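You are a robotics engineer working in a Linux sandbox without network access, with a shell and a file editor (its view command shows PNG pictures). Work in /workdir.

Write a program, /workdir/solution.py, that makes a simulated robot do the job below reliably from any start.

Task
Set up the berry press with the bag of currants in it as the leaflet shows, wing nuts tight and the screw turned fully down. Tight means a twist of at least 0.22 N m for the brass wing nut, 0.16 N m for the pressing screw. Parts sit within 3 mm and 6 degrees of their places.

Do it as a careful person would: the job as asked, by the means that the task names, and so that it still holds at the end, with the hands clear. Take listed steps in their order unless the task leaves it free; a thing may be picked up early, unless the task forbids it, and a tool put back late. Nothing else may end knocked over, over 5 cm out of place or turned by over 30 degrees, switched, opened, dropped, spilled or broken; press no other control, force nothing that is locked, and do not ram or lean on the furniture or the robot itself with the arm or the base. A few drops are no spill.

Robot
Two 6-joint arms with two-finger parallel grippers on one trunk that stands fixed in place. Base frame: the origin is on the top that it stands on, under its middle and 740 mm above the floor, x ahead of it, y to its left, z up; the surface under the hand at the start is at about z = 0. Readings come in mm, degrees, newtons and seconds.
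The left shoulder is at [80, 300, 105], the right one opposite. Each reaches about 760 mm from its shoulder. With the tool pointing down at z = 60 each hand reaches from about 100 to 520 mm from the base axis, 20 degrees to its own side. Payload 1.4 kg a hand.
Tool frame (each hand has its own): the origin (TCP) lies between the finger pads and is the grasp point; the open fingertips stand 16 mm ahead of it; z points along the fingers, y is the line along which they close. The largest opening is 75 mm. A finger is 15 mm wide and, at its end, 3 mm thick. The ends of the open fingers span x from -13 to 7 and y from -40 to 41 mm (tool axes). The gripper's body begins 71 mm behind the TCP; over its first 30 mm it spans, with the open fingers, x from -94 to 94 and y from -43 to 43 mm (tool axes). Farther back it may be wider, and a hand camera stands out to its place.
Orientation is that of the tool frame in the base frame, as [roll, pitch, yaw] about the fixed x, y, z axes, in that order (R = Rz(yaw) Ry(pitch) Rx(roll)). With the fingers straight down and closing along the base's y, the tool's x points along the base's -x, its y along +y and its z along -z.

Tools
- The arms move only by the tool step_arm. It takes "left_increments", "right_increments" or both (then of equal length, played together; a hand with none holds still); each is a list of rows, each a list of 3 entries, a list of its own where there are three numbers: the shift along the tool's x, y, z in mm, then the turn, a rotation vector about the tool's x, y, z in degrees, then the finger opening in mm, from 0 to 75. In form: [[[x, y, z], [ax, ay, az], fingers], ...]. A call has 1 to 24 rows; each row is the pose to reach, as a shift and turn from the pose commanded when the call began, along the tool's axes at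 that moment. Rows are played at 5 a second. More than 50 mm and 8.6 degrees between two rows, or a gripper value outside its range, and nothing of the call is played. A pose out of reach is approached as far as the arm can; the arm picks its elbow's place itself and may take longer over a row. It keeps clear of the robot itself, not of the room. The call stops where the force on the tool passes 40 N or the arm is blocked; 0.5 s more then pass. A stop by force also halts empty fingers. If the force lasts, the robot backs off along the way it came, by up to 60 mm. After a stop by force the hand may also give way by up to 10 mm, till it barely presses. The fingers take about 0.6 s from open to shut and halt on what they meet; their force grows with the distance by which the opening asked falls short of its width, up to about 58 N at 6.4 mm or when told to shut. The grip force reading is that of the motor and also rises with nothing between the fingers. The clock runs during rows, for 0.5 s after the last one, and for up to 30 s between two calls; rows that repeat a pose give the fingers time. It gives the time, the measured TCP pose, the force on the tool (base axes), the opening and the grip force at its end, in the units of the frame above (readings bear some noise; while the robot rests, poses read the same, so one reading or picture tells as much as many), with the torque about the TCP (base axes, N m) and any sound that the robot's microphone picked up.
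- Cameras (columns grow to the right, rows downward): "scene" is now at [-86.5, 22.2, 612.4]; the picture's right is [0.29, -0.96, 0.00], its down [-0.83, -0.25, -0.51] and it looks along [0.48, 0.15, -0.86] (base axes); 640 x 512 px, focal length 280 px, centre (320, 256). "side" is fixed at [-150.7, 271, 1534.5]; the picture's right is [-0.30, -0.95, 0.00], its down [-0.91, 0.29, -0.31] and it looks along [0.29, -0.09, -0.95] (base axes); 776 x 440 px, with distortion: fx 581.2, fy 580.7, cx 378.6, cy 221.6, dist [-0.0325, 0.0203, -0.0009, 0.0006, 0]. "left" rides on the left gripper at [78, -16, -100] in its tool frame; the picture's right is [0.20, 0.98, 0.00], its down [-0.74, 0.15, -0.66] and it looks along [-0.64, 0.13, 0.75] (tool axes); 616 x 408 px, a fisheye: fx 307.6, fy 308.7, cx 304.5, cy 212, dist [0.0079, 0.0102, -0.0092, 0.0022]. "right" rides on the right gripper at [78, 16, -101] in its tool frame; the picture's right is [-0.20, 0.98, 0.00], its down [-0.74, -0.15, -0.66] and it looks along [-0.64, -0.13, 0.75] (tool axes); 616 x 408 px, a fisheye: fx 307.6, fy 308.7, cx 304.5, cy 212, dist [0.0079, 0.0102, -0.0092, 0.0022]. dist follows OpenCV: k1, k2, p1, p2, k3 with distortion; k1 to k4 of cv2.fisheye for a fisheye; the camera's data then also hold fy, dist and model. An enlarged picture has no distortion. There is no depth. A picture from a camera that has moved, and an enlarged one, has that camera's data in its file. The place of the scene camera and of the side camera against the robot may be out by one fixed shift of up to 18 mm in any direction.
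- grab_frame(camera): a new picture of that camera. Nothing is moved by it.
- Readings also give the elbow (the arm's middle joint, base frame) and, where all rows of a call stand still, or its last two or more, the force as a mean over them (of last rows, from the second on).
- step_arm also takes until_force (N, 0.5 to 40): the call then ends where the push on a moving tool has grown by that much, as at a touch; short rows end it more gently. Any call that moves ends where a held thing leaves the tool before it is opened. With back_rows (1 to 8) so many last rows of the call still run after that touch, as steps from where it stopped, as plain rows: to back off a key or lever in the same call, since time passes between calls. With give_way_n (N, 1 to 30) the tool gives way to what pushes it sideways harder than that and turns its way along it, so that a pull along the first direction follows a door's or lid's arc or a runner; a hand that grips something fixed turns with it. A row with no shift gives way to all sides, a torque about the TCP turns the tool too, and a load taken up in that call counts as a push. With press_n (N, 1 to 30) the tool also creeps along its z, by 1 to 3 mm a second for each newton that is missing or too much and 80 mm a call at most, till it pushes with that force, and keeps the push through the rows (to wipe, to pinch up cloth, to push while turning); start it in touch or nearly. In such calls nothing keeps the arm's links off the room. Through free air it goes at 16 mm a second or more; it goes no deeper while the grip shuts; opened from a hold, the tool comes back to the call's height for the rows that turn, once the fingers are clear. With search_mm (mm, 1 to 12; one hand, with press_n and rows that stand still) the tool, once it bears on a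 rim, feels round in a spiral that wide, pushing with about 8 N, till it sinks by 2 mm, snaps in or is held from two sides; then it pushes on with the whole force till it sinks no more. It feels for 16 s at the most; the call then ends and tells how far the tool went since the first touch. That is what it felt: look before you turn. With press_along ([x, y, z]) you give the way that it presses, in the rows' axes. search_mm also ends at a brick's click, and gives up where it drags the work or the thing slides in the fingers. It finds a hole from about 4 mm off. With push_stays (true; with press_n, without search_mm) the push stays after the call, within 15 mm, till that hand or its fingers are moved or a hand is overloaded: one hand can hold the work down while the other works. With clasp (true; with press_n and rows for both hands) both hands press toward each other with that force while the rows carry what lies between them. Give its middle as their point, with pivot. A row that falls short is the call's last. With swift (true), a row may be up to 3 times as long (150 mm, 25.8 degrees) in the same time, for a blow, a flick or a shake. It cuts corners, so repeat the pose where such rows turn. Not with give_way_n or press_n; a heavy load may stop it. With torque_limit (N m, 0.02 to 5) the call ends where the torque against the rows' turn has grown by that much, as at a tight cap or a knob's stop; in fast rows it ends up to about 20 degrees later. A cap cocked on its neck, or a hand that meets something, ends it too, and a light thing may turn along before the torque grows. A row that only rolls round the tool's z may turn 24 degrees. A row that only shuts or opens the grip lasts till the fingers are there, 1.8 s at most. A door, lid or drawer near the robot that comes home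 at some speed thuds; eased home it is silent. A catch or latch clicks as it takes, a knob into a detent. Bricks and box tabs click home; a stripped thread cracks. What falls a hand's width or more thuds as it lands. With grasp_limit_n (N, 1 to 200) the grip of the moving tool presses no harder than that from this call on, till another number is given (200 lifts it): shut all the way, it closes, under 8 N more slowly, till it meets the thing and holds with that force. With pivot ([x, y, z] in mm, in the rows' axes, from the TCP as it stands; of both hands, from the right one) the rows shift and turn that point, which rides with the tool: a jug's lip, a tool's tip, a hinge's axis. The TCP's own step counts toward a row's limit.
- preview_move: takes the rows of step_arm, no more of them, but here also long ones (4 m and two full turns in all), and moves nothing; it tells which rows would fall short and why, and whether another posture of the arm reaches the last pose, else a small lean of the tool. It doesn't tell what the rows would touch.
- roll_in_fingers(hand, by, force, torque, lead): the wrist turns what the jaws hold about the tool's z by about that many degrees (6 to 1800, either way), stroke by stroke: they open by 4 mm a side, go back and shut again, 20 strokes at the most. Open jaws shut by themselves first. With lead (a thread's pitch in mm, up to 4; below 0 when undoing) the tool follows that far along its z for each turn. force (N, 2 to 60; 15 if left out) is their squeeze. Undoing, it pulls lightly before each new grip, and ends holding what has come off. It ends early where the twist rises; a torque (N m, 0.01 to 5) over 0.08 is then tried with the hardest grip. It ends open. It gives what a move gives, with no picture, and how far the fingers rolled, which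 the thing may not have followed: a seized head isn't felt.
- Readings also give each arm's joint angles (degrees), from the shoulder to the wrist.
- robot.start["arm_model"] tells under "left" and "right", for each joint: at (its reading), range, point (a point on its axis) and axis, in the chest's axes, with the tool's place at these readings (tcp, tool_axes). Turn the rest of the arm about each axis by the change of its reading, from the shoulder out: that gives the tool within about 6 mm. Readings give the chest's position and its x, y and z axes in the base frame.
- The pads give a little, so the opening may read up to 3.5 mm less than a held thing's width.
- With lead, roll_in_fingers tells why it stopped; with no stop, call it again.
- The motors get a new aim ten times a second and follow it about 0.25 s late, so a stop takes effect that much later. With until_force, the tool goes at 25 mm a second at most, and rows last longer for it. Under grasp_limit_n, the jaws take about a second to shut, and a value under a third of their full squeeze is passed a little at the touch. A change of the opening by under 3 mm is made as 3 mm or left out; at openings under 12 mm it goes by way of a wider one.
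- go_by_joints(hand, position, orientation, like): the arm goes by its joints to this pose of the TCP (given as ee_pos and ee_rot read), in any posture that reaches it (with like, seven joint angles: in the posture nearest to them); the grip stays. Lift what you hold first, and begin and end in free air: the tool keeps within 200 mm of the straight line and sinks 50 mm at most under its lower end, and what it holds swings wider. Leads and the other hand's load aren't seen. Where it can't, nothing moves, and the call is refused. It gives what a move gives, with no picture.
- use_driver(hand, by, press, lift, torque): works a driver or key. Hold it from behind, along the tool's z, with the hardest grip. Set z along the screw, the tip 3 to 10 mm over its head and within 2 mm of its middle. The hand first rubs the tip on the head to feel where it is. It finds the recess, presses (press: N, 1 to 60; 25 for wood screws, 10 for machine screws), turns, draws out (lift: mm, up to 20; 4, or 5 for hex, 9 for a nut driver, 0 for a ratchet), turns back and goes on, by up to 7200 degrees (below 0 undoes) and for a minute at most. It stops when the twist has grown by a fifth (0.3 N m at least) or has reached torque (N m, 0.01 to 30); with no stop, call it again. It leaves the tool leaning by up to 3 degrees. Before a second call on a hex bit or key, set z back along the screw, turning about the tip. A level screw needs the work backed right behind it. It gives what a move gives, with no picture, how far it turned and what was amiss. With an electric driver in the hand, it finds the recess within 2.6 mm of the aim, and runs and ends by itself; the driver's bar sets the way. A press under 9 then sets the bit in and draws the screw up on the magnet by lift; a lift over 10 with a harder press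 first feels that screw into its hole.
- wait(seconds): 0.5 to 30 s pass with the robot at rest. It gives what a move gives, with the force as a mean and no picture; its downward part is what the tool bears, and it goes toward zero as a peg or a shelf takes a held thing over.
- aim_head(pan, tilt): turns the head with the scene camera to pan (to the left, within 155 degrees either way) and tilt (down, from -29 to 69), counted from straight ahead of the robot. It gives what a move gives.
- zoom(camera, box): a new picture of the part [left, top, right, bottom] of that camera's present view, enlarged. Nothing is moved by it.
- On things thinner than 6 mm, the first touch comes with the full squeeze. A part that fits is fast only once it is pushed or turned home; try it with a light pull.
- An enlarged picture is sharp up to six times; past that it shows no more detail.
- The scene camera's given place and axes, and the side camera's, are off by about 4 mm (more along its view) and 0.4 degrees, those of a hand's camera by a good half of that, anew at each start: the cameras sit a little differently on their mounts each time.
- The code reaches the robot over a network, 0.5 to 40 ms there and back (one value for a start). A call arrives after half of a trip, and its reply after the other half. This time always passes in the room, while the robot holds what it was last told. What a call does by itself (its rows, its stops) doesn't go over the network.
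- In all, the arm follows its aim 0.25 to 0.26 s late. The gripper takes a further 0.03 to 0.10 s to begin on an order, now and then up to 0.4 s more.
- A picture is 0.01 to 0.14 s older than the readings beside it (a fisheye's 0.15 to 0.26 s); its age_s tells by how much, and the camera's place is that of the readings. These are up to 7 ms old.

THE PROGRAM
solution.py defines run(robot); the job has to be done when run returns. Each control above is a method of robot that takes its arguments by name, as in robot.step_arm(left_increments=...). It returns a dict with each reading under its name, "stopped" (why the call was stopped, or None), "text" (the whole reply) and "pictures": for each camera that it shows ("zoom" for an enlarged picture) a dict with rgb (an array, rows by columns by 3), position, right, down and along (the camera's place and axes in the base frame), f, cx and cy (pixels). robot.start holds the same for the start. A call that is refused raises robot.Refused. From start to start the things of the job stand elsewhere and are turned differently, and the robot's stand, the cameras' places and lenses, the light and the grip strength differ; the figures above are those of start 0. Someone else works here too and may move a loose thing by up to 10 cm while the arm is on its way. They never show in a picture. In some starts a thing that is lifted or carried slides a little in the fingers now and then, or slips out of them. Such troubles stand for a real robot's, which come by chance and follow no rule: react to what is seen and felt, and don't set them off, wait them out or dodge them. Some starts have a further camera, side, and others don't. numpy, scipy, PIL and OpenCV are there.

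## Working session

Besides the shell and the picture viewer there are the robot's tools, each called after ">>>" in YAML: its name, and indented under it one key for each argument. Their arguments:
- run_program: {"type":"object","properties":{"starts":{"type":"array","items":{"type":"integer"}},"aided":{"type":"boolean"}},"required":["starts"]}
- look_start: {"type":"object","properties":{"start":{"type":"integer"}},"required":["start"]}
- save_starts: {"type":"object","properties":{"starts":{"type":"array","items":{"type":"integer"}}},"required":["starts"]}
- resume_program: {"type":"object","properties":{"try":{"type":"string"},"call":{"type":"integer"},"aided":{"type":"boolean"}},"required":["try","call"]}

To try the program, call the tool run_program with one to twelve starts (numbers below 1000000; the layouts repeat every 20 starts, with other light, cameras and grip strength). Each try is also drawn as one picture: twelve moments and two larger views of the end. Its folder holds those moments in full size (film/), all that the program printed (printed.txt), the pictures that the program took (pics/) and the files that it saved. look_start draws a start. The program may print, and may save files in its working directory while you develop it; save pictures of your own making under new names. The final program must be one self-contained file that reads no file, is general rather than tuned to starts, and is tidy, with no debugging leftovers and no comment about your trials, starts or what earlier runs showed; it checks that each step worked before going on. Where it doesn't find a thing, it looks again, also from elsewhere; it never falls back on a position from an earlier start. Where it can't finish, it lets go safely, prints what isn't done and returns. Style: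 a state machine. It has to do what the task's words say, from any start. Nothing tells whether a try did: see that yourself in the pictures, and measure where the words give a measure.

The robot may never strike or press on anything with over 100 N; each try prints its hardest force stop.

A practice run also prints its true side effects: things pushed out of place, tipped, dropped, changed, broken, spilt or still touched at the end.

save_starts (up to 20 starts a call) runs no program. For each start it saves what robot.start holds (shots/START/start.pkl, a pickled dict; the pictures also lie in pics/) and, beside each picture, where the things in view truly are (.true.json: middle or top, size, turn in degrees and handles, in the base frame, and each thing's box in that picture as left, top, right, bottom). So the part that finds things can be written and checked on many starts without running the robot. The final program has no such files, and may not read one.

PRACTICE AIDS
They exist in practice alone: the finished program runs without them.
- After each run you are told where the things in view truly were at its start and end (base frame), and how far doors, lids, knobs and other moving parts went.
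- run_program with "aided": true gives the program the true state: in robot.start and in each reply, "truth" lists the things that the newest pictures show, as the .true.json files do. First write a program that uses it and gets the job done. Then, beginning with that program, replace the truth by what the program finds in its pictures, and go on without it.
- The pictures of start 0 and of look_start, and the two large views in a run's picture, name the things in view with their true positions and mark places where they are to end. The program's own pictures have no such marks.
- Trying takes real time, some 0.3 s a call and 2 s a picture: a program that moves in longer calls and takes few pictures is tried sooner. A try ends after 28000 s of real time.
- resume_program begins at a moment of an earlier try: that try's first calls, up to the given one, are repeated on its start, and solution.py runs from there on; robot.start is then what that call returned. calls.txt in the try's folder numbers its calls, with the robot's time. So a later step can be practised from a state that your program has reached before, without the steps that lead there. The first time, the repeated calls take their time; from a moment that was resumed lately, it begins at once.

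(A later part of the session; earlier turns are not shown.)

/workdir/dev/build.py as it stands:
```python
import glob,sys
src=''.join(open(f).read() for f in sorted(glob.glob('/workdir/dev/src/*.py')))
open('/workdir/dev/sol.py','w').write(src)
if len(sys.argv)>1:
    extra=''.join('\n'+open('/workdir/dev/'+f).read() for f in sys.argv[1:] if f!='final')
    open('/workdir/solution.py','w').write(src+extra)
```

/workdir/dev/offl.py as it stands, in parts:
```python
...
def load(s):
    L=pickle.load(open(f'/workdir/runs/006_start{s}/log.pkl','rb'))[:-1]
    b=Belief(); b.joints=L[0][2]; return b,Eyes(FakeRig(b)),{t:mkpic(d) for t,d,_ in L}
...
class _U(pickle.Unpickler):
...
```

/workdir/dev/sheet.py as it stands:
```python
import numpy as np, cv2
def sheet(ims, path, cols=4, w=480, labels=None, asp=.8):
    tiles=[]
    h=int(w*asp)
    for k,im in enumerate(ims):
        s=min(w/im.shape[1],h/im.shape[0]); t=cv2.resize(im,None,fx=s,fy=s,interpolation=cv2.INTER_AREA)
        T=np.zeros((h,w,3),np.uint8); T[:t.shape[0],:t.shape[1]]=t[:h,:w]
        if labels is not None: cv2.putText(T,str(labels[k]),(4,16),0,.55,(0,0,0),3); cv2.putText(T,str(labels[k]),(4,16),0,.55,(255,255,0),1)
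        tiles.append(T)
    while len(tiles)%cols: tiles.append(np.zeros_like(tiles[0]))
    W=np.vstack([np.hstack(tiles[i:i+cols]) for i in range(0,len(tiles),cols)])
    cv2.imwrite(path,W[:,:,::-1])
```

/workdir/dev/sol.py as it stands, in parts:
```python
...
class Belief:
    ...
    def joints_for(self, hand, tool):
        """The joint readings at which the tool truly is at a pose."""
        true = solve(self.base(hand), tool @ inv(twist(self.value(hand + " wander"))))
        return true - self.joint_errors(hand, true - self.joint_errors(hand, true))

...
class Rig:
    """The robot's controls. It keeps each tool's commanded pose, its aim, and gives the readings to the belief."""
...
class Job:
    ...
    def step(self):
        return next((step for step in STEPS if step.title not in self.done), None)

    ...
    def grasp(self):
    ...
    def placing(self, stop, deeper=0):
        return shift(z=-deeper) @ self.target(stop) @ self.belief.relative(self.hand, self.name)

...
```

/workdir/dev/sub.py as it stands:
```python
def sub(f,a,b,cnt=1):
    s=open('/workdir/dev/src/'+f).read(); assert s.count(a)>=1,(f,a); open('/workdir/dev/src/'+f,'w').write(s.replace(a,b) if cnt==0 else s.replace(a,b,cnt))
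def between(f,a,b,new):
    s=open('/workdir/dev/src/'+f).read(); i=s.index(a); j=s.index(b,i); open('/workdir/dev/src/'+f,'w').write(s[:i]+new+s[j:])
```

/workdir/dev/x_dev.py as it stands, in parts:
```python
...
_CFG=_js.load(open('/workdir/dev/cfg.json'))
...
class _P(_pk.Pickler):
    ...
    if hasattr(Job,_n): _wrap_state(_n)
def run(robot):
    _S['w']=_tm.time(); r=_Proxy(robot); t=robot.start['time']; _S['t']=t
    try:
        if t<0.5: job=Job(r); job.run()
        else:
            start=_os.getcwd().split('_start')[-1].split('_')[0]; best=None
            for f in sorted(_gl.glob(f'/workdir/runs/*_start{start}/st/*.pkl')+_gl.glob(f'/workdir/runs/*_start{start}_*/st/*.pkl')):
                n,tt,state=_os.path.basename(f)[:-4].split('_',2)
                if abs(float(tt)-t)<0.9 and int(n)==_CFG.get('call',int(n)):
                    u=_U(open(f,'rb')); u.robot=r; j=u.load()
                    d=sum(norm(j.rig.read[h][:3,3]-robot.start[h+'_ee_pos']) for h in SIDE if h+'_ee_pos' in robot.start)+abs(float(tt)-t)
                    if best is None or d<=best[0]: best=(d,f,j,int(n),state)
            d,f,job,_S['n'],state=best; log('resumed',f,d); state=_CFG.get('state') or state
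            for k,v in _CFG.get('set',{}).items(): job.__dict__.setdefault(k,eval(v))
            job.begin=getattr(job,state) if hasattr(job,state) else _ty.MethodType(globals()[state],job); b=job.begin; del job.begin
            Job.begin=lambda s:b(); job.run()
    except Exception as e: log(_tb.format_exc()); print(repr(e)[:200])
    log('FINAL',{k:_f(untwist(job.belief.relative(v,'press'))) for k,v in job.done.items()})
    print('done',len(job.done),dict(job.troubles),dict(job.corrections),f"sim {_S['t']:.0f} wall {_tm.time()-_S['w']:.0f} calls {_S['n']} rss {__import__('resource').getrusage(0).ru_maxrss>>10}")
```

```bash
cd /workdir/dev; python3 - <<'E'
from offl import *
import offl
np.set_printoptions(precision=0,suppress=True)
for run in sorted(glob.glob('/workdir/runs/030_*')):
    out=[]
    for f in sorted(glob.glob(run+'/st/*_fit.pkl')):
        j=offl._U(open(f,'rb')).load()
        if j.name[:3] in('pin','scr','nut','yok') and j.move.final and len(out)<8:
            q=j.belief.joints_for(j.hand,j.placing(j.way[1])); out.append(f"{j.step.title[:7]} {j.move.grasp.lean}:{q[2]:.0f},{q[3]:.0f},{q[4]:.0f}")
    print(run[-2:],' | '.join(out))
E
```

```text
28 
29 
30 front p 24:83,71,-6 | back pi 32:55,75,-18 | yoke 32:78,67,22 | left nu 32:64,62,-2 | right n 24:87,69,3 | screw 32:64,75,4
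31 front p 24:80,74,-2 | back pi 32:61,72,-14 | yoke 32:83,62,13 | left nu 32:57,67,2 | right n 24:89,71,4 | screw 32:106,54,53
32 front p 24:63,72,-9
33 front p 24:84,70,-7 | back pi 32:59,71,-20 | yoke 24:72,71,14 | left nu 32:67,58,-1 | right n 24:90,65,3 | screw 16:111,49,-70 | screw 16:110,51,-70
34 front p 32:74,66,-16 | back pi 40:47,67,-17 | back pi 24:65,68,16 | yoke 32:60,68,14 | left nu 24:87,68,-1 | right n 32:83,61,6 | screw 16:114,41,73
35 front p 24:97,71,-11 | back pi 24:69,71,-12 | back pi 24:107,34,-20 | back pi 24:108,31,-20 | back pi 24:119,19,-26 | back pi 24:125,12,-29 | back pi 24:123,16,-27 | back pi 24:123,16,-26
```

```bash
cd /workdir/dev; python3 - <<'E'
from sub import *
s=open('x_dev.py').read()
s=s.replace("def run(robot):","""_p0=Rig.picture
def _picture(s,c):
    p=_p0(s,c)
    if _CFG.get('keep') and c!='scene':
        _os.makedirs('kp',exist_ok=True)
        with open(f"kp/{_S['n']:04d}.pkl",'wb') as f: _P(f).dump((s.belief,dict(s.gap),p))
    return p
Rig.picture=_picture
def run(robot):""")
open('x_dev.py','w').write(s)
E
python3 build.py x_dev.py; ./cf call=232 stop=5 keep=1; ls /workdir/runs/030_start35/st | awk -F_ '$1>=225 && $1<=280' | tr '\n' ' '
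```

```text
0229_294.60_release.pkl 0231_297.20_check.pkl 0232_297.20_plan.pkl 0234_301.90_grasp.pkl 0243_308.90_carry.pkl 0246_315.40_fit.pkl 0270_339.20_release.pkl 0272_342.10_check.pkl 0275_344.40_plan.pkl 0277_349.40_grasp.pkl 
```

>>> resume_program:
  try: "030_start35"
  call: 232

```text
start 35: the program ran to its end; ended at 359 s after 50 calls; force stops 0; side effects: none; picture: runs/033_start35/film.png
truly, at the start (base frame, mm): wooden drain grid middle [453.0, 297.0, 8.0], turned -113.0 degrees; stave basket half middle [134.0, -136.0, 45.0], turned 101.0 degrees; stave basket half middle [262.0, 251.0, 45.0], turned -27.0 degrees; brass-headed pin middle [153.0, -523.0, 47.0], turned -63.0 degrees; brass-headed pin middle [179.0, -573.0, 47.0], turned -63.0 degrees; tied bag of currants middle [448.0, 89.0, 37.0], turned -101.0 degrees; green pressing disc middle [276.0, -376.0, 14.0], turned 101.0 degrees; green yoke middle [460.0, -286.0, 9.0], turned 81.0 degrees; brass wing nut middle [545.0, -388.0, 11.0], turned -114.0 degrees; brass wing nut middle [502.0, -68.0, 11.0], turned 50.0 degrees; pressing screw middle [490.0, -479.0, 10.0], turned 9.0 degrees; must basin middle [690.0, 330.0, 43.0], turned -90.0 degrees; berry press leaflet middle [699.0, -176.0, 133.0], turned -88.0 degrees; pin holder middle [200.0, -531.0, 20.0], turned -63.0 degrees
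truly, at the end (base frame, mm): wooden drain grid middle [349.0, -150.0, 38.0], turned -90.0 degrees; stave basket half middle [347.0, -179.0, 81.0], turned 87.0 degrees; stave basket half middle [349.0, -124.0, 81.0], turned -91.0 degrees; brass-headed pin middle [153.0, -523.0, 47.0], turned -63.0 degrees; brass-headed pin middle [277.0, -149.0, 94.0], turned 10.0 degrees; tied bag of currants middle [448.0, 89.0, 37.0], turned -101.0 degrees; green pressing disc middle [276.0, -376.0, 14.0], turned 101.0 degrees; green yoke middle [460.0, -286.0, 9.0], turned 81.0 degrees; brass wing nut middle [545.0, -388.0, 11.0], turned -114.0 degrees; brass wing nut middle [502.0, -68.0, 11.0], turned 50.0 degrees; pressing screw middle [490.0, -479.0, 10.0], turned 9.0 degrees; pin holder middle [200.0, -531.0, 20.0], turned -63.0 degrees
front pin: the pin does not go into its place
front pin: there is no clear way for the right arm
front pin: there is no clear way for the right arm
front pin: there is no clear way for the right arm
front pin: there is no clear way for the right arm
front pin: there is no clear way for the right arm
front pin: there is no clear way for the right arm
front pin: there is no clear way for the right arm
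front pin: there is no clear way for the right arm
Not done: front pin, back pin, bag, disc, yoke, left nut, right nut, screw
done 3 {'grid': 1, 'right half': 1, 'front pin': 9} {'left half': 1} sim 359 wall 107 calls 282 rss 142
```

```bash
cd /workdir/dev; W=250 ./tr 033_start35 243 290 'half|pin' | grep -vE "== (grasp|release|fit|carry)" | sed 's/ | -*0\.[0-9] -*0\.[0-9] -*0\.[0-9] g/ g/; s/ OK q/ q/g; s/ gap \([0-9.]*\) [0-9.]* / g\1/; s/=> . //g' | cut -c1-215 | head -30
```

```text
[243 308] >r 3r 0.0 0.0 0.0 g0 grasp_limit_n=60 F 0.9 1.4 0.3 g13.4
[244 310] >r 6r -21.2 -3.0 -39.6 g0 F 0.3 0.4 -2.4 g13.4 pin 1 q0.83 174.6 -580.1 49.3
[246 316] >r 24r 246.5 310.0 -254.4 | -41.6 -2.2 -68.9 g0 F -0.8 -1.9 -3.0 g13.4
[247 317] >r 2r 2.5 0.7 8.4 | 1.6 1.7 0.9 g0 F -0.6 -0.6 -0.4 g13.4 half 2 q0.58 0.5 0.5 36.2 0.0 -0.0 90.7 half 1 q0.58 0.9 -0.1 36.4 0.0 -0.3 -89.9 pin 1 q0.56 -72.3 2.1 129.3 0.4 0.8 15.9
[249 318] >r 4r 5.8 -1.1 9.4 g0 F 2.6 1.7 1.9 g13.4 half 2 q0.56 0.6 0.7 36.2 0.0 -0.0 90.8 half 1 q0.59 1.1 -0.3 36.4 0.0 -0.3 -89.9 pin 1 q0.59 -74.0 -1.0 117.6 -0.4 0.5 15.6
[251 320] >r 5r -2.3 -0.9 -0.1 g0 F 1.8 1.5 1.6 g13.4 half 2 q0.59 0.8 0.8 36.2 0.0 -0.0 90.9 half 1 q0.60 1.2 -0.4 36.3 0.0 -0.3 -89.9 pin 1 q0.54 -72.4 -0.1 118.6 -0.3 0.0 15.5
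[253 322] >r 5r -1.2 -1.3 0.4 g0 F 0.8 2.0 2.1 g13.4 half 2 q0.57 0.7 0.6 36.2 0.0 -0.0 90.6 half 1 q0.60 1.2 -0.3 36.3 0.0 -0.3 -89.9 pin 1 q0.58 -69.9 -1.9 120.1 -0.3 0.1 15.0
[255 324] >r 4r 0.8 1.2 0.8 g0 F 2.1 2.3 2.3 g13.4 half 2 q0.57 0.8 0.8 36.2 0.0 -0.0 90.8 half 1 q0.57 1.2 -0.2 36.3 0.0 -0.3 -89.8 pin 1 q0.61 -71.2 -1.4 118.8 -0.1 0.0 15.0
[257 326] >r 5r -0.6 0.7 0.2 g0 F 2.1 1.8 1.9 g13.4 half 2 q0.58 0.8 0.8 36.2 0.0 -0.0 90.9 half 1 q0.60 1.2 -0.3 36.3 0.0 -0.3 -90.0 pin 1 q0.59 -69.7 -0.5 117.9 0.0 -0.3 15.4
[259 328] >r 5r 0.0 0.4 -0.8 g0 F -1.8 -1.1 -2.9 g13.4 half 2 q0.60 0.8 1.0 36.2 0.0 -0.1 90.9 half 1 q0.58 1.2 -0.2 36.3 -0.0 -0.3 -89.9 pin 1 q0.59 -70.7 -0.9 119.2 0.0 -0.3 15.5
[261 331] >r 6r 3.8 0.7 8.6 g0 until_force=14 F 1.8 1.3 1.6 g13.4 half 2 q0.60 0.8 0.9 36.2 0.0 -0.1 90.9 half 1 q0.56 1.2 -0.2 36.3 -0.0 -0.3 -89.9 pin 1 q0.58 -71.8 0.2 110.3 -0.2 1.1 15.6
[263 335] >r 15r 12.5 0.3 23.2 | 0.0 -1.2 0.1 g0 until_force=14 F -0.8 0.6 -0.6 g13.4 half 2 q0.55 0.8 1.0 36.1 0.0 -0.1 90.6 half 1 q0.58 1.2 -0.0 36.3 -0.0 -0.3 -90.2 pin 1 q0.51 -75.9 -0.4 83.9 -0.5 4.2 15.7
[265 338] >r 13r 12.2 1.8 19.9 | 0.3 -4.0 0.4 g0 until_force=14 F 0.9 0.4 1.9 g13.4 half 2 q0.58 1.0 1.4 36.1 0.1 -0.1 90.2 half 1 q0.48 1.3 0.3 36.3 -0.0 -0.2 -90.5 pin 1 q0.58 -73.8 0.7 58.6 -0.3 0.8 15.8
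[267 340] >r 2r 1.3 0.3 1.9 g0 F 1.9 0.7 2.5 g13.4 half 2 q0.57 0.8 1.4 36.2 0.1 -0.1 89.9 half 1 q0.51 1.3 0.5 36.3 -0.0 -0.2 -90.7 pin 1 q0.55 -73.2 1.1 56.6 0.0 0.2 15.7
[269 341] >r 2r -0.5 -0.9 0.2 g0 F -1.2 -0.1 -3.3 g13.4 half 2 q0.57 0.7 1.3 36.2 0.1 -0.1 89.8 half 1 q0.47 1.3 0.5 36.3 -0.0 -0.2 -90.8 pin 1 q0.63 -42.1 9.6 58.0 3.9 -33.5 15.1
[271 342] >r 2r -0.4 -0.0 -0.7 g0 F -1.7 -1.6 -3.1 g13.4
[272 345] >r 23r -54.7 -6.3 -44.7 | -1.2 33.8 0.1 g0 F -8.0 -3.6 -5.2 g13.4right hand out of reach, approached as far as the arm can: row 11 (row 11: joint 4 at its end (1 is at the shoulder); short by 4.0 mm and 0.
[272 345] !! Trouble the pin does not go into its place
[272 345] == recover | front pin pin 1 half 2 NO q0.39 0.7 1.3 36.2 0.1 -0.1 89.8 half 1 NO q0.29 1.3 0.5 36.3 -0.0 -0.2 -90.8 pin 1 q0.51 -55.3 13.3 80.4 0.8 -4.7 14.0
[273 345] !! Trouble there is no clear way for the right arm
[273 345] == recover | front pin pin 1 half 2 NO q0.40 0.7 1.3 36.2 0.1 -0.1 89.8 half 1 NO q0.29 1.3 0.5 36.3 -0.0 -0.2 -90.8 pin 1 q0.50 -55.3 13.1 80.6 0.4 -4.6 13.8
[274 345] !! Trouble there is no clear way for the right arm
[274 345] == recover | front pin pin 1 half 2 NO q0.41 0.7 1.3 36.2 0.1 -0.1 89.8 half 1 NO q0.29 1.3 0.5 36.3 -0.0 -0.2 -90.8 pin 1 q0.49 -56.0 12.6 80.6 -0.0 -4.0 13.7
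[275 345] == set_aside | front pin pin 1
[275 345] !! Trouble there is no clear way for the right arm
[275 345] == recover | front pin pin 1 half 2 NO q0.39 0.7 1.3 36.2 0.1 -0.1 89.8 half 1 NO q0.28 1.3 0.5 36.3 -0.0 -0.2 -90.8 pin 1 q0.49 -55.2 13.3 80.5 0.4 -4.6 13.7
[276 345] !! Trouble there is no clear way for the right arm
[276 345] == recover | front pin pin 1 half 2 NO q0.40 0.7 1.3 36.2 0.1 -0.1 89.8 half 1 NO q0.28 1.3 0.5 36.3 -0.0 -0.2 -90.8 pin 1 q0.53 -55.3 13.2 80.7 0.2 -4.5 13.5
[277 345] !! Trouble there is no clear way for the right arm
```

```bash
cd /workdir/dev && wc -l src/* && cat src/a_geometry.py src/b_shapes.py
```

```text
   174 src/a_geometry.py
   202 src/b_shapes.py
   309 src/c_vision.py
   140 src/d_belief.py
   371 src/e_planner.py
   156 src/f_rig.py
   203 src/g_eyes.py
    71 src/h_places.py
   595 src/i_job.py
  2221 total
"""Set up the berry press with its bag of currants, in the order of the leaflet.

The things are found by matching models of their edges to the cameras' pictures. One Kalman
filter holds their places together with the errors of both arms and of the cameras. A planner
picks the hand, the grasp and the way, and a state machine works through the leaflet and checks
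each step before it goes on. Lengths are in mm and angles in degrees.
"""
import itertools
from collections import Counter
from dataclasses import dataclass, field
from functools import cache, cached_property

import cv2
import numpy as np
from scipy.spatial import ConvexHull, cKDTree
from scipy.spatial.transform import Rotation

# ---------------------------------------------------------------------------------- poses

X, Y, Z = range(3)
HERE = np.eye(4)


def shift(x=0.0, y=0.0, z=0.0):
    x, y, z = np.broadcast_arrays(x, y, z)
    pose = np.zeros(x.shape + (4, 4)) + HERE
    pose[..., :3, 3] = np.stack([x, y, z], -1)
    return pose


def turn(axis, degrees):
    angle = np.radians(degrees)
    pose = np.zeros(np.shape(angle) + (4, 4)) + HERE
    i, j = (axis + 1) % 3, (axis + 2) % 3
    pose[..., i, i] = pose[..., j, j] = np.cos(angle)
    pose[..., j, i] = np.sin(angle)
    pose[..., i, j] = -pose[..., j, i]
    return pose


def twist(vector):
    """The pose of six numbers: a shift and a rotation vector."""
    vector = np.asarray(vector, float)
    pose = shift(vector[..., 0], vector[..., 1], vector[..., 2])
    rotation = Rotation.from_rotvec(np.radians(vector[..., 3:]).reshape(-1, 3))
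    pose[..., :3, :3] = rotation.as_matrix().reshape(vector.shape[:-1] + (3, 3))
    return pose


def untwist(pose):
    rotation = Rotation.from_matrix(pose[..., :3, :3].reshape(-1, 3, 3)).as_rotvec()
    return np.concatenate([pose[..., :3, 3], np.degrees(rotation).reshape(pose.shape[:-2] + (3,))], -1)


def inv(pose):
    result = np.zeros(pose.shape) + HERE
    result[..., :3, :3] = pose[..., :3, :3].swapaxes(-1, -2)
    result[..., :3, 3:] = -result[..., :3, :3] @ pose[..., :3, 3:]
    return result


def apply(pose, points):
    return np.asarray(points, float) @ pose[..., :3, :3].swapaxes(-1, -2) + pose[..., None, :3, 3]


def norm(vectors):
    return np.linalg.norm(vectors, axis=-1)


def wrap(angle, period=360):
    return (angle + period / 2) % period - period / 2


def yaw_of(pose):
    return np.degrees(np.arctan2(pose[..., 1, 0], pose[..., 0, 0]))


def tilt_of(pose):
    return np.degrees(np.arccos(np.clip(pose[..., 2, 2], -1, 1)))


# ---------------------------------------------------------------------------------- the arms

SIDE = {"left": 1, "right": -1}
LOWEST = np.array([-148, -88, 2, -88, -88, -118.0])
HIGHEST = np.array([148, 118, 175, 88, 88, 118.0])
UPPER_ARM, FOREARM, FOREARM_RISE, WRIST = 264, 245, 60, 74
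DOWN = turn(Y, 180)
FLANGE_TO_TOOL = shift(-44, 0, -166.3) @ DOWN
FINGERTIP = 15.5
JOINT_AXES = (Z, Y, Y, Y, X, Z)
LINK_WEIGHTS = ((1, 12.8, (0, 0, 132)), (2, 9.8, (122, 0, 55)), (3, 4.5, (20, 0, -60)),
                (4, 3.4, (0, 0, -10)), (5, 6.9, (0, 0, -70)))


def shoulder(hand):
    return shift(60, 300 * SIDE[hand], 105)


def links(base, joints):
    """The frames of the six links and of the tool."""
    offsets = (HERE, shift(20), shift(z=UPPER_ARM), shift(FOREARM, 0, FOREARM_RISE), shift(z=-WRIST), HERE)
    frames, frame = [], base
    for i, zero in enumerate((0, 0, 90, 90, 0, 0)):
        frame = frame @ offsets[i] @ turn(JOINT_AXES[i], joints[..., i] - zero)
        frames.append(frame)
    return frames + [frame @ FLANGE_TO_TOOL]


def solve(base, tool):
    """The joint angles that put the tool at a pose; NaN where it is too far."""
    flange = inv(base) @ tool @ inv(FLANGE_TO_TOOL)
    wrist = flange[..., :3, 3]
    swing = np.degrees(np.arctan2(wrist[..., 1], wrist[..., 0]))
    rest = turn(Z, -swing) @ flange
    pitch = np.arctan2(rest[..., 0, 2], rest[..., 2, 2])
    out = norm(wrist[..., :2]) - 20 + WRIST * np.sin(pitch)
    up = wrist[..., 2] + WRIST * np.cos(pitch)
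    forearm = np.hypot(FOREARM, FOREARM_RISE)
    cosine = (out ** 2 + up ** 2 - UPPER_ARM ** 2 - forearm ** 2) / (2 * UPPER_ARM * forearm)
    bend = np.arccos(np.where(abs(cosine) < 1, cosine, np.nan))
    lift = np.degrees(np.arctan2(out, up) - np.arctan2(forearm * np.sin(bend), UPPER_ARM + forearm * np.cos(bend)))
    elbow = np.degrees(bend + np.arctan2(FOREARM_RISE, FOREARM))
    return np.stack([swing, lift, elbow, np.degrees(pitch) + 180 - lift - elbow,
                     -np.degrees(np.arcsin(np.clip(rest[..., 1, 2], -1, 1))),
                     np.degrees(np.arctan2(rest[..., 1, 0], rest[..., 1, 1]))], -1)


def joint_room(joints):
    """Degrees left to the nearest joint limit, an all but straight elbow counting as one."""
    room = np.minimum((np.minimum(joints - LOWEST, HIGHEST - joints)).min(-1), joints[..., 2] - 30)
    return np.nan_to_num(room, nan=-90)


def gravity_torques(joints):
    frames = links(HERE, joints)
    torques = np.zeros(joints.shape)
    for link, weight, centre in LINK_WEIGHTS:
        point = apply(frames[link], [centre])[..., 0, :]
        for j in range(1, min(link, 4) + 1):
            lever, axis = point - frames[j][..., :3, 3], frames[j][..., :3, JOINT_AXES[j]]
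            torques[..., j] += weight / 1000 * (axis[..., 1] * lever[..., 0] - axis[..., 0] * lever[..., 1])
    return torques


def camera_mount(hand):
    return np.array([78.0, -16 * SIDE[hand], -100])


@cache
def arm_balls(hand, gap):
    """Balls that cover an arm: for each link, rows of x, y, z and radius."""
    def chain(start, end, count):
        return np.linspace(start, end, count)

    tool = [chain((-44, 0, -166, 34), (-44, 0, -100, 34), 4), chain((-30, 0, -125, 10), (*camera_mount(hand), 10), 8),
            [(*camera_mount(hand), 19)]]
    tool += [chain((x, -36, -80, 15), (x, 36, -80, 15), 5) for x in (-80, -56, -32, -8)]
    for side in (1, -1):
        for z, back, radius, count in ((13.5, -5, 2, 4), (8, -9, 2.5, 4), (1, -14, 3.5, 4), (-8, -20, 5, 4),
                                       (-20, -30, 7, 4), (-35, -42, 9.5, 4), (-52, -52, 12, 4), (-68, -62, 14, 4)):
            y = side * (gap / 2 + radius)
            tool.append(chain((10 - radius, y, z, radius), (back, y, z, radius), count))
    return {0: chain((0, 0, -70, 48), (10, 0, 0, 52), 3), 1: chain((0, 0, 40, 44), (0, 0, UPPER_ARM, 48), 7),
            2: chain((20, 0, 50, 44), (FOREARM, 0, FOREARM_RISE, 42), 7),
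            3: np.array([(0, 0, -40, 42), (55, 0, -70, 38), (55, 0, -35, 38)]), 6: np.vstack(tool)}


def balls_at(hand, gap, frames, first_link=0):
    """The centres and radii of an arm's balls, the tool's coming last."""
    balls = {link: rows for link, rows in arm_balls(hand, round(gap)).items() if link >= first_link}
    centres = np.concatenate([apply(frames[link], rows[:, :3]) for link, rows in balls.items()], -2)
    return centres, np.concatenate([rows[:, 3] for rows in balls.values()])


# ---------------------------------------------------------------------------------- shapes


def lathe(profile, pose=HERE, sides=24, arc=None):
    """A solid turned about z from a profile of (radius, z) corners, listed anticlockwise."""
    profile = np.array(profile, float)
    count = len(profile)
    angles = np.radians(np.linspace(*arc, sides + 1) if arc else np.arange(sides) * 360 / sides)
    radii = np.maximum(profile[:, 0] * 2 / (1 + np.cos((angles[1] - angles[0]) / 2)), 1e-4)
    corners = np.stack([np.outer(np.cos(angles), radii), np.outer(np.sin(angles), radii),
                        np.tile(profile[:, 1], (len(angles), 1))], -1).reshape(-1, 3)
    faces = []
    for i, j in itertools.product(range(sides), range(count)):
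        a, b, k = i * count, (i + 1) % len(angles) * count, (j + 1) % count
        faces += [(a + j, b + j, b + k), (a + j, b + k, a + k)]
    if arc:
        last = sides * count
        for j in range(1, count - 1):
            faces += [(0, j, j + 1), (last, last + j + 1, last + j)]
    return apply(pose, corners), np.array(faces)


def tube(inner, outer, bottom, top, pose=HERE, sides=24, arc=None):
    return lathe([(inner, bottom), (outer, bottom), (outer, top), (inner, top)], pose, sides, arc)


def hull(corners, pose=HERE):
    corners = np.array(corners, float)
    shell = ConvexHull(corners)
    faces = shell.simplices.copy()
    a, b, c = corners[faces].swapaxes(0, 1)
    inward = (np.cross(b - a, c - a) * shell.equations[:, :3]).sum(1) < 0
    faces[inward] = faces[inward, ::-1]
    return apply(pose, corners), faces


def box(xs, ys, zs, pose=HERE):
    return hull(list(itertools.product(xs, ys, zs)), pose)


def ball(radius, pose):
    return lathe([(radius * np.sin(a), -radius * np.cos(a)) for a in np.linspace(0, np.pi, 10)], pose, 18)


class Shape:
    """A triangle mesh of solids, with the edges that can show in a picture."""

    def __init__(self, solids):
        starts = np.cumsum([0] + [len(corners) for corners, _ in solids])
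        self.corners = np.vstack([corners for corners, _ in solids])
        faces = np.vstack([faces + start for (_, faces), start in zip(solids, starts)])
        a, b, c = self.corners[faces].swapaxes(0, 1)
        normals = np.cross(b - a, c - a)
        real = norm(normals) > 5e-3
        self.faces, self.areas = faces[real], norm(normals[real]) / 2
        self.normals = normals[real] / (2 * self.areas[:, None])
        self.centre = (self.corners.min(0) + self.corners.max(0)) / 2
        self.radius = norm(self.corners - self.centre).max()

    @cached_property
    def edges(self):
        """Rows of two corners, the two faces that meet there, and whether they meet sharply."""
        meeting = {}
        for index, face in enumerate(self.faces.tolist()):
            for pair in itertools.combinations(sorted(face), 2):
                meeting.setdefault(pair, []).append(index)
        edges = np.array([(*pair, *faces) for pair, faces in meeting.items() if len(faces) == 2])
        cosine = (self.normals[edges[:, 2]] * self.normals[edges[:, 3]]).sum(1)
        return np.c_[edges, cosine < 0.85][cosine < 0.9995]

    @cache
    def cloud(self, spacing):
        """Points spread over the surface."""
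        random = np.random.default_rng(0)
        count = int(6 * self.areas.sum() / spacing ** 2) + 50
        faces = self.faces[random.choice(len(self.faces), count, p=self.areas / self.areas.sum())]
        points = (self.corners[faces] * random.dirichlet((1, 1, 1), count)[..., None]).sum(1)
        return points[np.unique(np.round(points / spacing), axis=0, return_index=True)[1]]


POST_SPACING, POST_TOP, POST_SHOULDER = 100, 176.2, 143.9
TRAY_FLOOR, RECESS_FLOOR = 35.2, 29.6
LUG_SPACING, TOP_LUG, STAVE = 71.7, 79.2, 22.26
GRID_HEIGHT, HALF_HEIGHT, PIN_SHAFT, YOKE_EYE, YOKE_HUB = 16, 90, 62.6, 14, 18
HOLDER_TOP, HOLDER_FLOOR = 40, 6
PIN_HOLES, SCREW_HOLE = shift([28, -28], -38, HOLDER_FLOOR), shift(0, 29, HOLDER_FLOOR)
BAR_HEIGHT = 77.1


def press_solids():
    solids = [box((-58.5, 58.5), (-121.2, 121.2), (1, 9.7)),
              lathe([(0, 27.6), (55, 27.6), (55, 32.5), (84.9, 32.5), (84.9, TRAY_FLOOR), (52.8, TRAY_FLOOR),
                     (52.8, RECESS_FLOOR), (0, RECESS_FLOOR)], sides=56),
              tube(82.9, 86.8, 32.3, 50.4, sides=52, arc=(-170.1, 170.1)),
              box((-115, -80), (-16.6, 16.6), (32.6, 35.1))]
    for side in (1, -1):
        solids += [box((-115, -82.9), (14.2 * side, 16.6 * side), (35.1, 47.3)),
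                   lathe([(0, 9.7), (12.8, 9.7), (12.8, 41.3), (8.8, 41.3), (8.8, POST_SHOULDER), (5.8, POST_SHOULDER),
                          (5.8, POST_TOP), (0, POST_TOP)], shift(0, side * POST_SPACING))]
        solids += [tube(0, 3.3, 9.6, 10.6, shift(x, side * 108), 12) for x in (46, -46)]
    return solids


def grid_solids():
    slats = [box((x - 5.3, x + 5.3), (-length, length), (0.2, GRID_HEIGHT - 0.2))
             for x, length in ((0, 45), (29, 33.4), (-29, 33.4))]
    return [tube(42.7, 51.4, 0, GRID_HEIGHT, sides=48)] + slats


def half_solids():
    solids = [box((53, 59.4), (-9.6, 9.6), (0, HALF_HEIGHT), turn(Z, STAVE * (k - 3.5))) for k in range(8)]
    for band in (24, 60.1):
        solids.append(tube(60, 61.7, band, band + 19.1, sides=24, arc=(-88.8, 88.8)))
        for side, lug in ((-1, band - 0.2), (1, band + 10)):
            solids += [tube(5.2, 7.9, lug, lug + 9.1, shift(0, side * LUG_SPACING), 16),
                       box((5.9, 8.8), (side * 60, side * 69.7), (lug + 0.1, lug + 9))]
    return solids


def yoke_solids():
    solids = [tube(8.5, 16.9, 0, YOKE_HUB, sides=32)]
    for end in turn(Z, [0, 180]):
        solids += [tube(6.4, 13.9, 0, YOKE_EYE, end @ shift(0, POST_SPACING), 32),
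                   box((-8.4, 8.4), (12.9, 90), (0.1, 13.5), end)]
    return solids


def nut_solids():
    wing = [(x, y, z) for x, z in ((9, 0.5), (20.9, 11.9), (20.5, 19.5), (15.3, 22), (9, 11.5)) for y in (-2.2, 2.2)]
    return [tube(6.1, 10.5, 0, 12)] + [hull(wing, end) for end in turn(Z, [0, 180])]


def screw_solids():
    return [lathe([(0, 0), (5.3, 0), (6.7, 1.4), (6.7, 68.1), (11.9, 68.1), (11.9, 86), (0, 86)]),
            tube(0, 5.9, -52.4, 52.4, shift(z=BAR_HEIGHT) @ turn(Y, 90)),
            ball(8.2, shift(52.4, 0, BAR_HEIGHT)), ball(8.2, shift(-52.4, 0, BAR_HEIGHT))]


def holder_solids():
    holes = [tube(0, radius, -0.2, 0.1, shift(*hole[:2, 3], HOLDER_TOP))
             for radius, hole in ((8.5, SCREW_HOLE), (4.35, PIN_HOLES[0]), (4.35, PIN_HOLES[1]))]
    return [box((-41.7, 41.7), (-54.7, 54.7), (0, HOLDER_TOP))] + holes


def foot_solids():
    outline = [(sx * x, sy * y, z) for x, y in ((35.2, 93.5), (29, 99.7))
               for sx in (1, -1) for sy in (1, -1) for z in (-0.1, 0)]
    return [hull(outline)] + [tube(0, 2.8, -0.05, 0.05, shift(x, y), 12) for x in (20, -20) for y in (50, 90, -50, -90)]


@cache
def gripper_shape(gap):
    """The fingers and the gripper's body, a little larger than they are."""
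    finger = [(12, -1, 18), (-9, -1, 18), (11, 5, 18), (-9, 5, 18), (11, 22, -42), (-55, 24, -42), (-64, -1, -45),
              (11, -1, -68), (11, 31, -68), (-70, 31, -68), (-70, -1, -68)]
    return Shape([hull((np.array(finger) + (0, gap / 2, 0)) * (1, side, 1)) for side in (1, -1)]
                 + [box((-90, 16), (-65, 65), (-100, -64))])


@dataclass(frozen=True, eq=False)
class Kind:
    """A sort of thing: its shape, colour, turn that leaves it the same (0: any) and ways to lie on the table.

    Its likenesses are the turns in which it can be mistaken for itself.
    """
    shape: Shape
    colour: str
    period: int
    rests: tuple = (HERE,)
    squeeze: float = 60
    clarity: float = 1
    likenesses: tuple = ()


KINDS = {
    "press": Kind(Shape(press_solids()), "green", 360, likenesses=(180,)),
    "grid": Kind(Shape(grid_solids()), None, 180, likenesses=(30, 60, 90, 120, 150)),
    "half": Kind(Shape(half_solids()), "dark", 360, likenesses=tuple(STAVE * k for k in (-3, -2, -1, 1, 2, 3))),
    "pin": Kind(Shape([lathe([(0, 0), (3.5, 0), (3.5, PIN_SHAFT), (7.4, PIN_SHAFT), (7.4, 80.5), (6, 82), (0, 82)])]),
                "brass", 0, (shift(z=3.5) @ turn(X, 86.4),)),
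    "bag": Kind(Shape([lathe([(0, 0), (44.9, 0), (46, 10), (46, 47.8), (7.2, 55.8), (9.2, 73), (0, 73)], sides=48)]),
                "purple", 0, squeeze=20, clarity=0.8),
    "disc": Kind(Shape([lathe([(0, 0), (51.4, 0), (51.4, 6.1), (18.1, 6.1), (18.1, 28), (0, 28)], sides=48)]),
                 "green", 0),
    "yoke": Kind(Shape(yoke_solids()), "green", 180),
    "nut": Kind(Shape(nut_solids()), "brass", 180),
    "screw": Kind(Shape(screw_solids()), "steel", 180, (shift(z=6.6) @ turn(X, 86),), clarity=0.85),
    "holder": Kind(Shape(holder_solids()), None, 360, likenesses=(180,)),
    "foot": Kind(Shape(foot_solids()), "steel", 180),
    "leaflet": Kind(Shape([hull([(x, y, z) for x, z in ((0, 0), (3, 0), (140, 265), (143, 264)) for y in (-210, 210)])]),
                    "pale", 360),
    "basin": Kind(Shape([lathe([(0, 0), (58, 0), (80, 20), (95, 50), (105, 86), (0, 86)], sides=40)]), "pale", 0),
}
MAST = Shape([tube(0, 50, 0, 15), hull([(x - z * 0.29, y, z) for x in (-28, 28) for y in (-28, 28) for z in (0, 480)])])
THINGS = ("press", "holder", "half 1", "half 2", "bag", "disc", "yoke", "grid", "screw", "nut 1", "nut 2", "pin 1", "pin 2")


def kind_of(name):
    """Things are named by their kind, and with a number where there are two."""
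    return KINDS[name.split()[0]]
```

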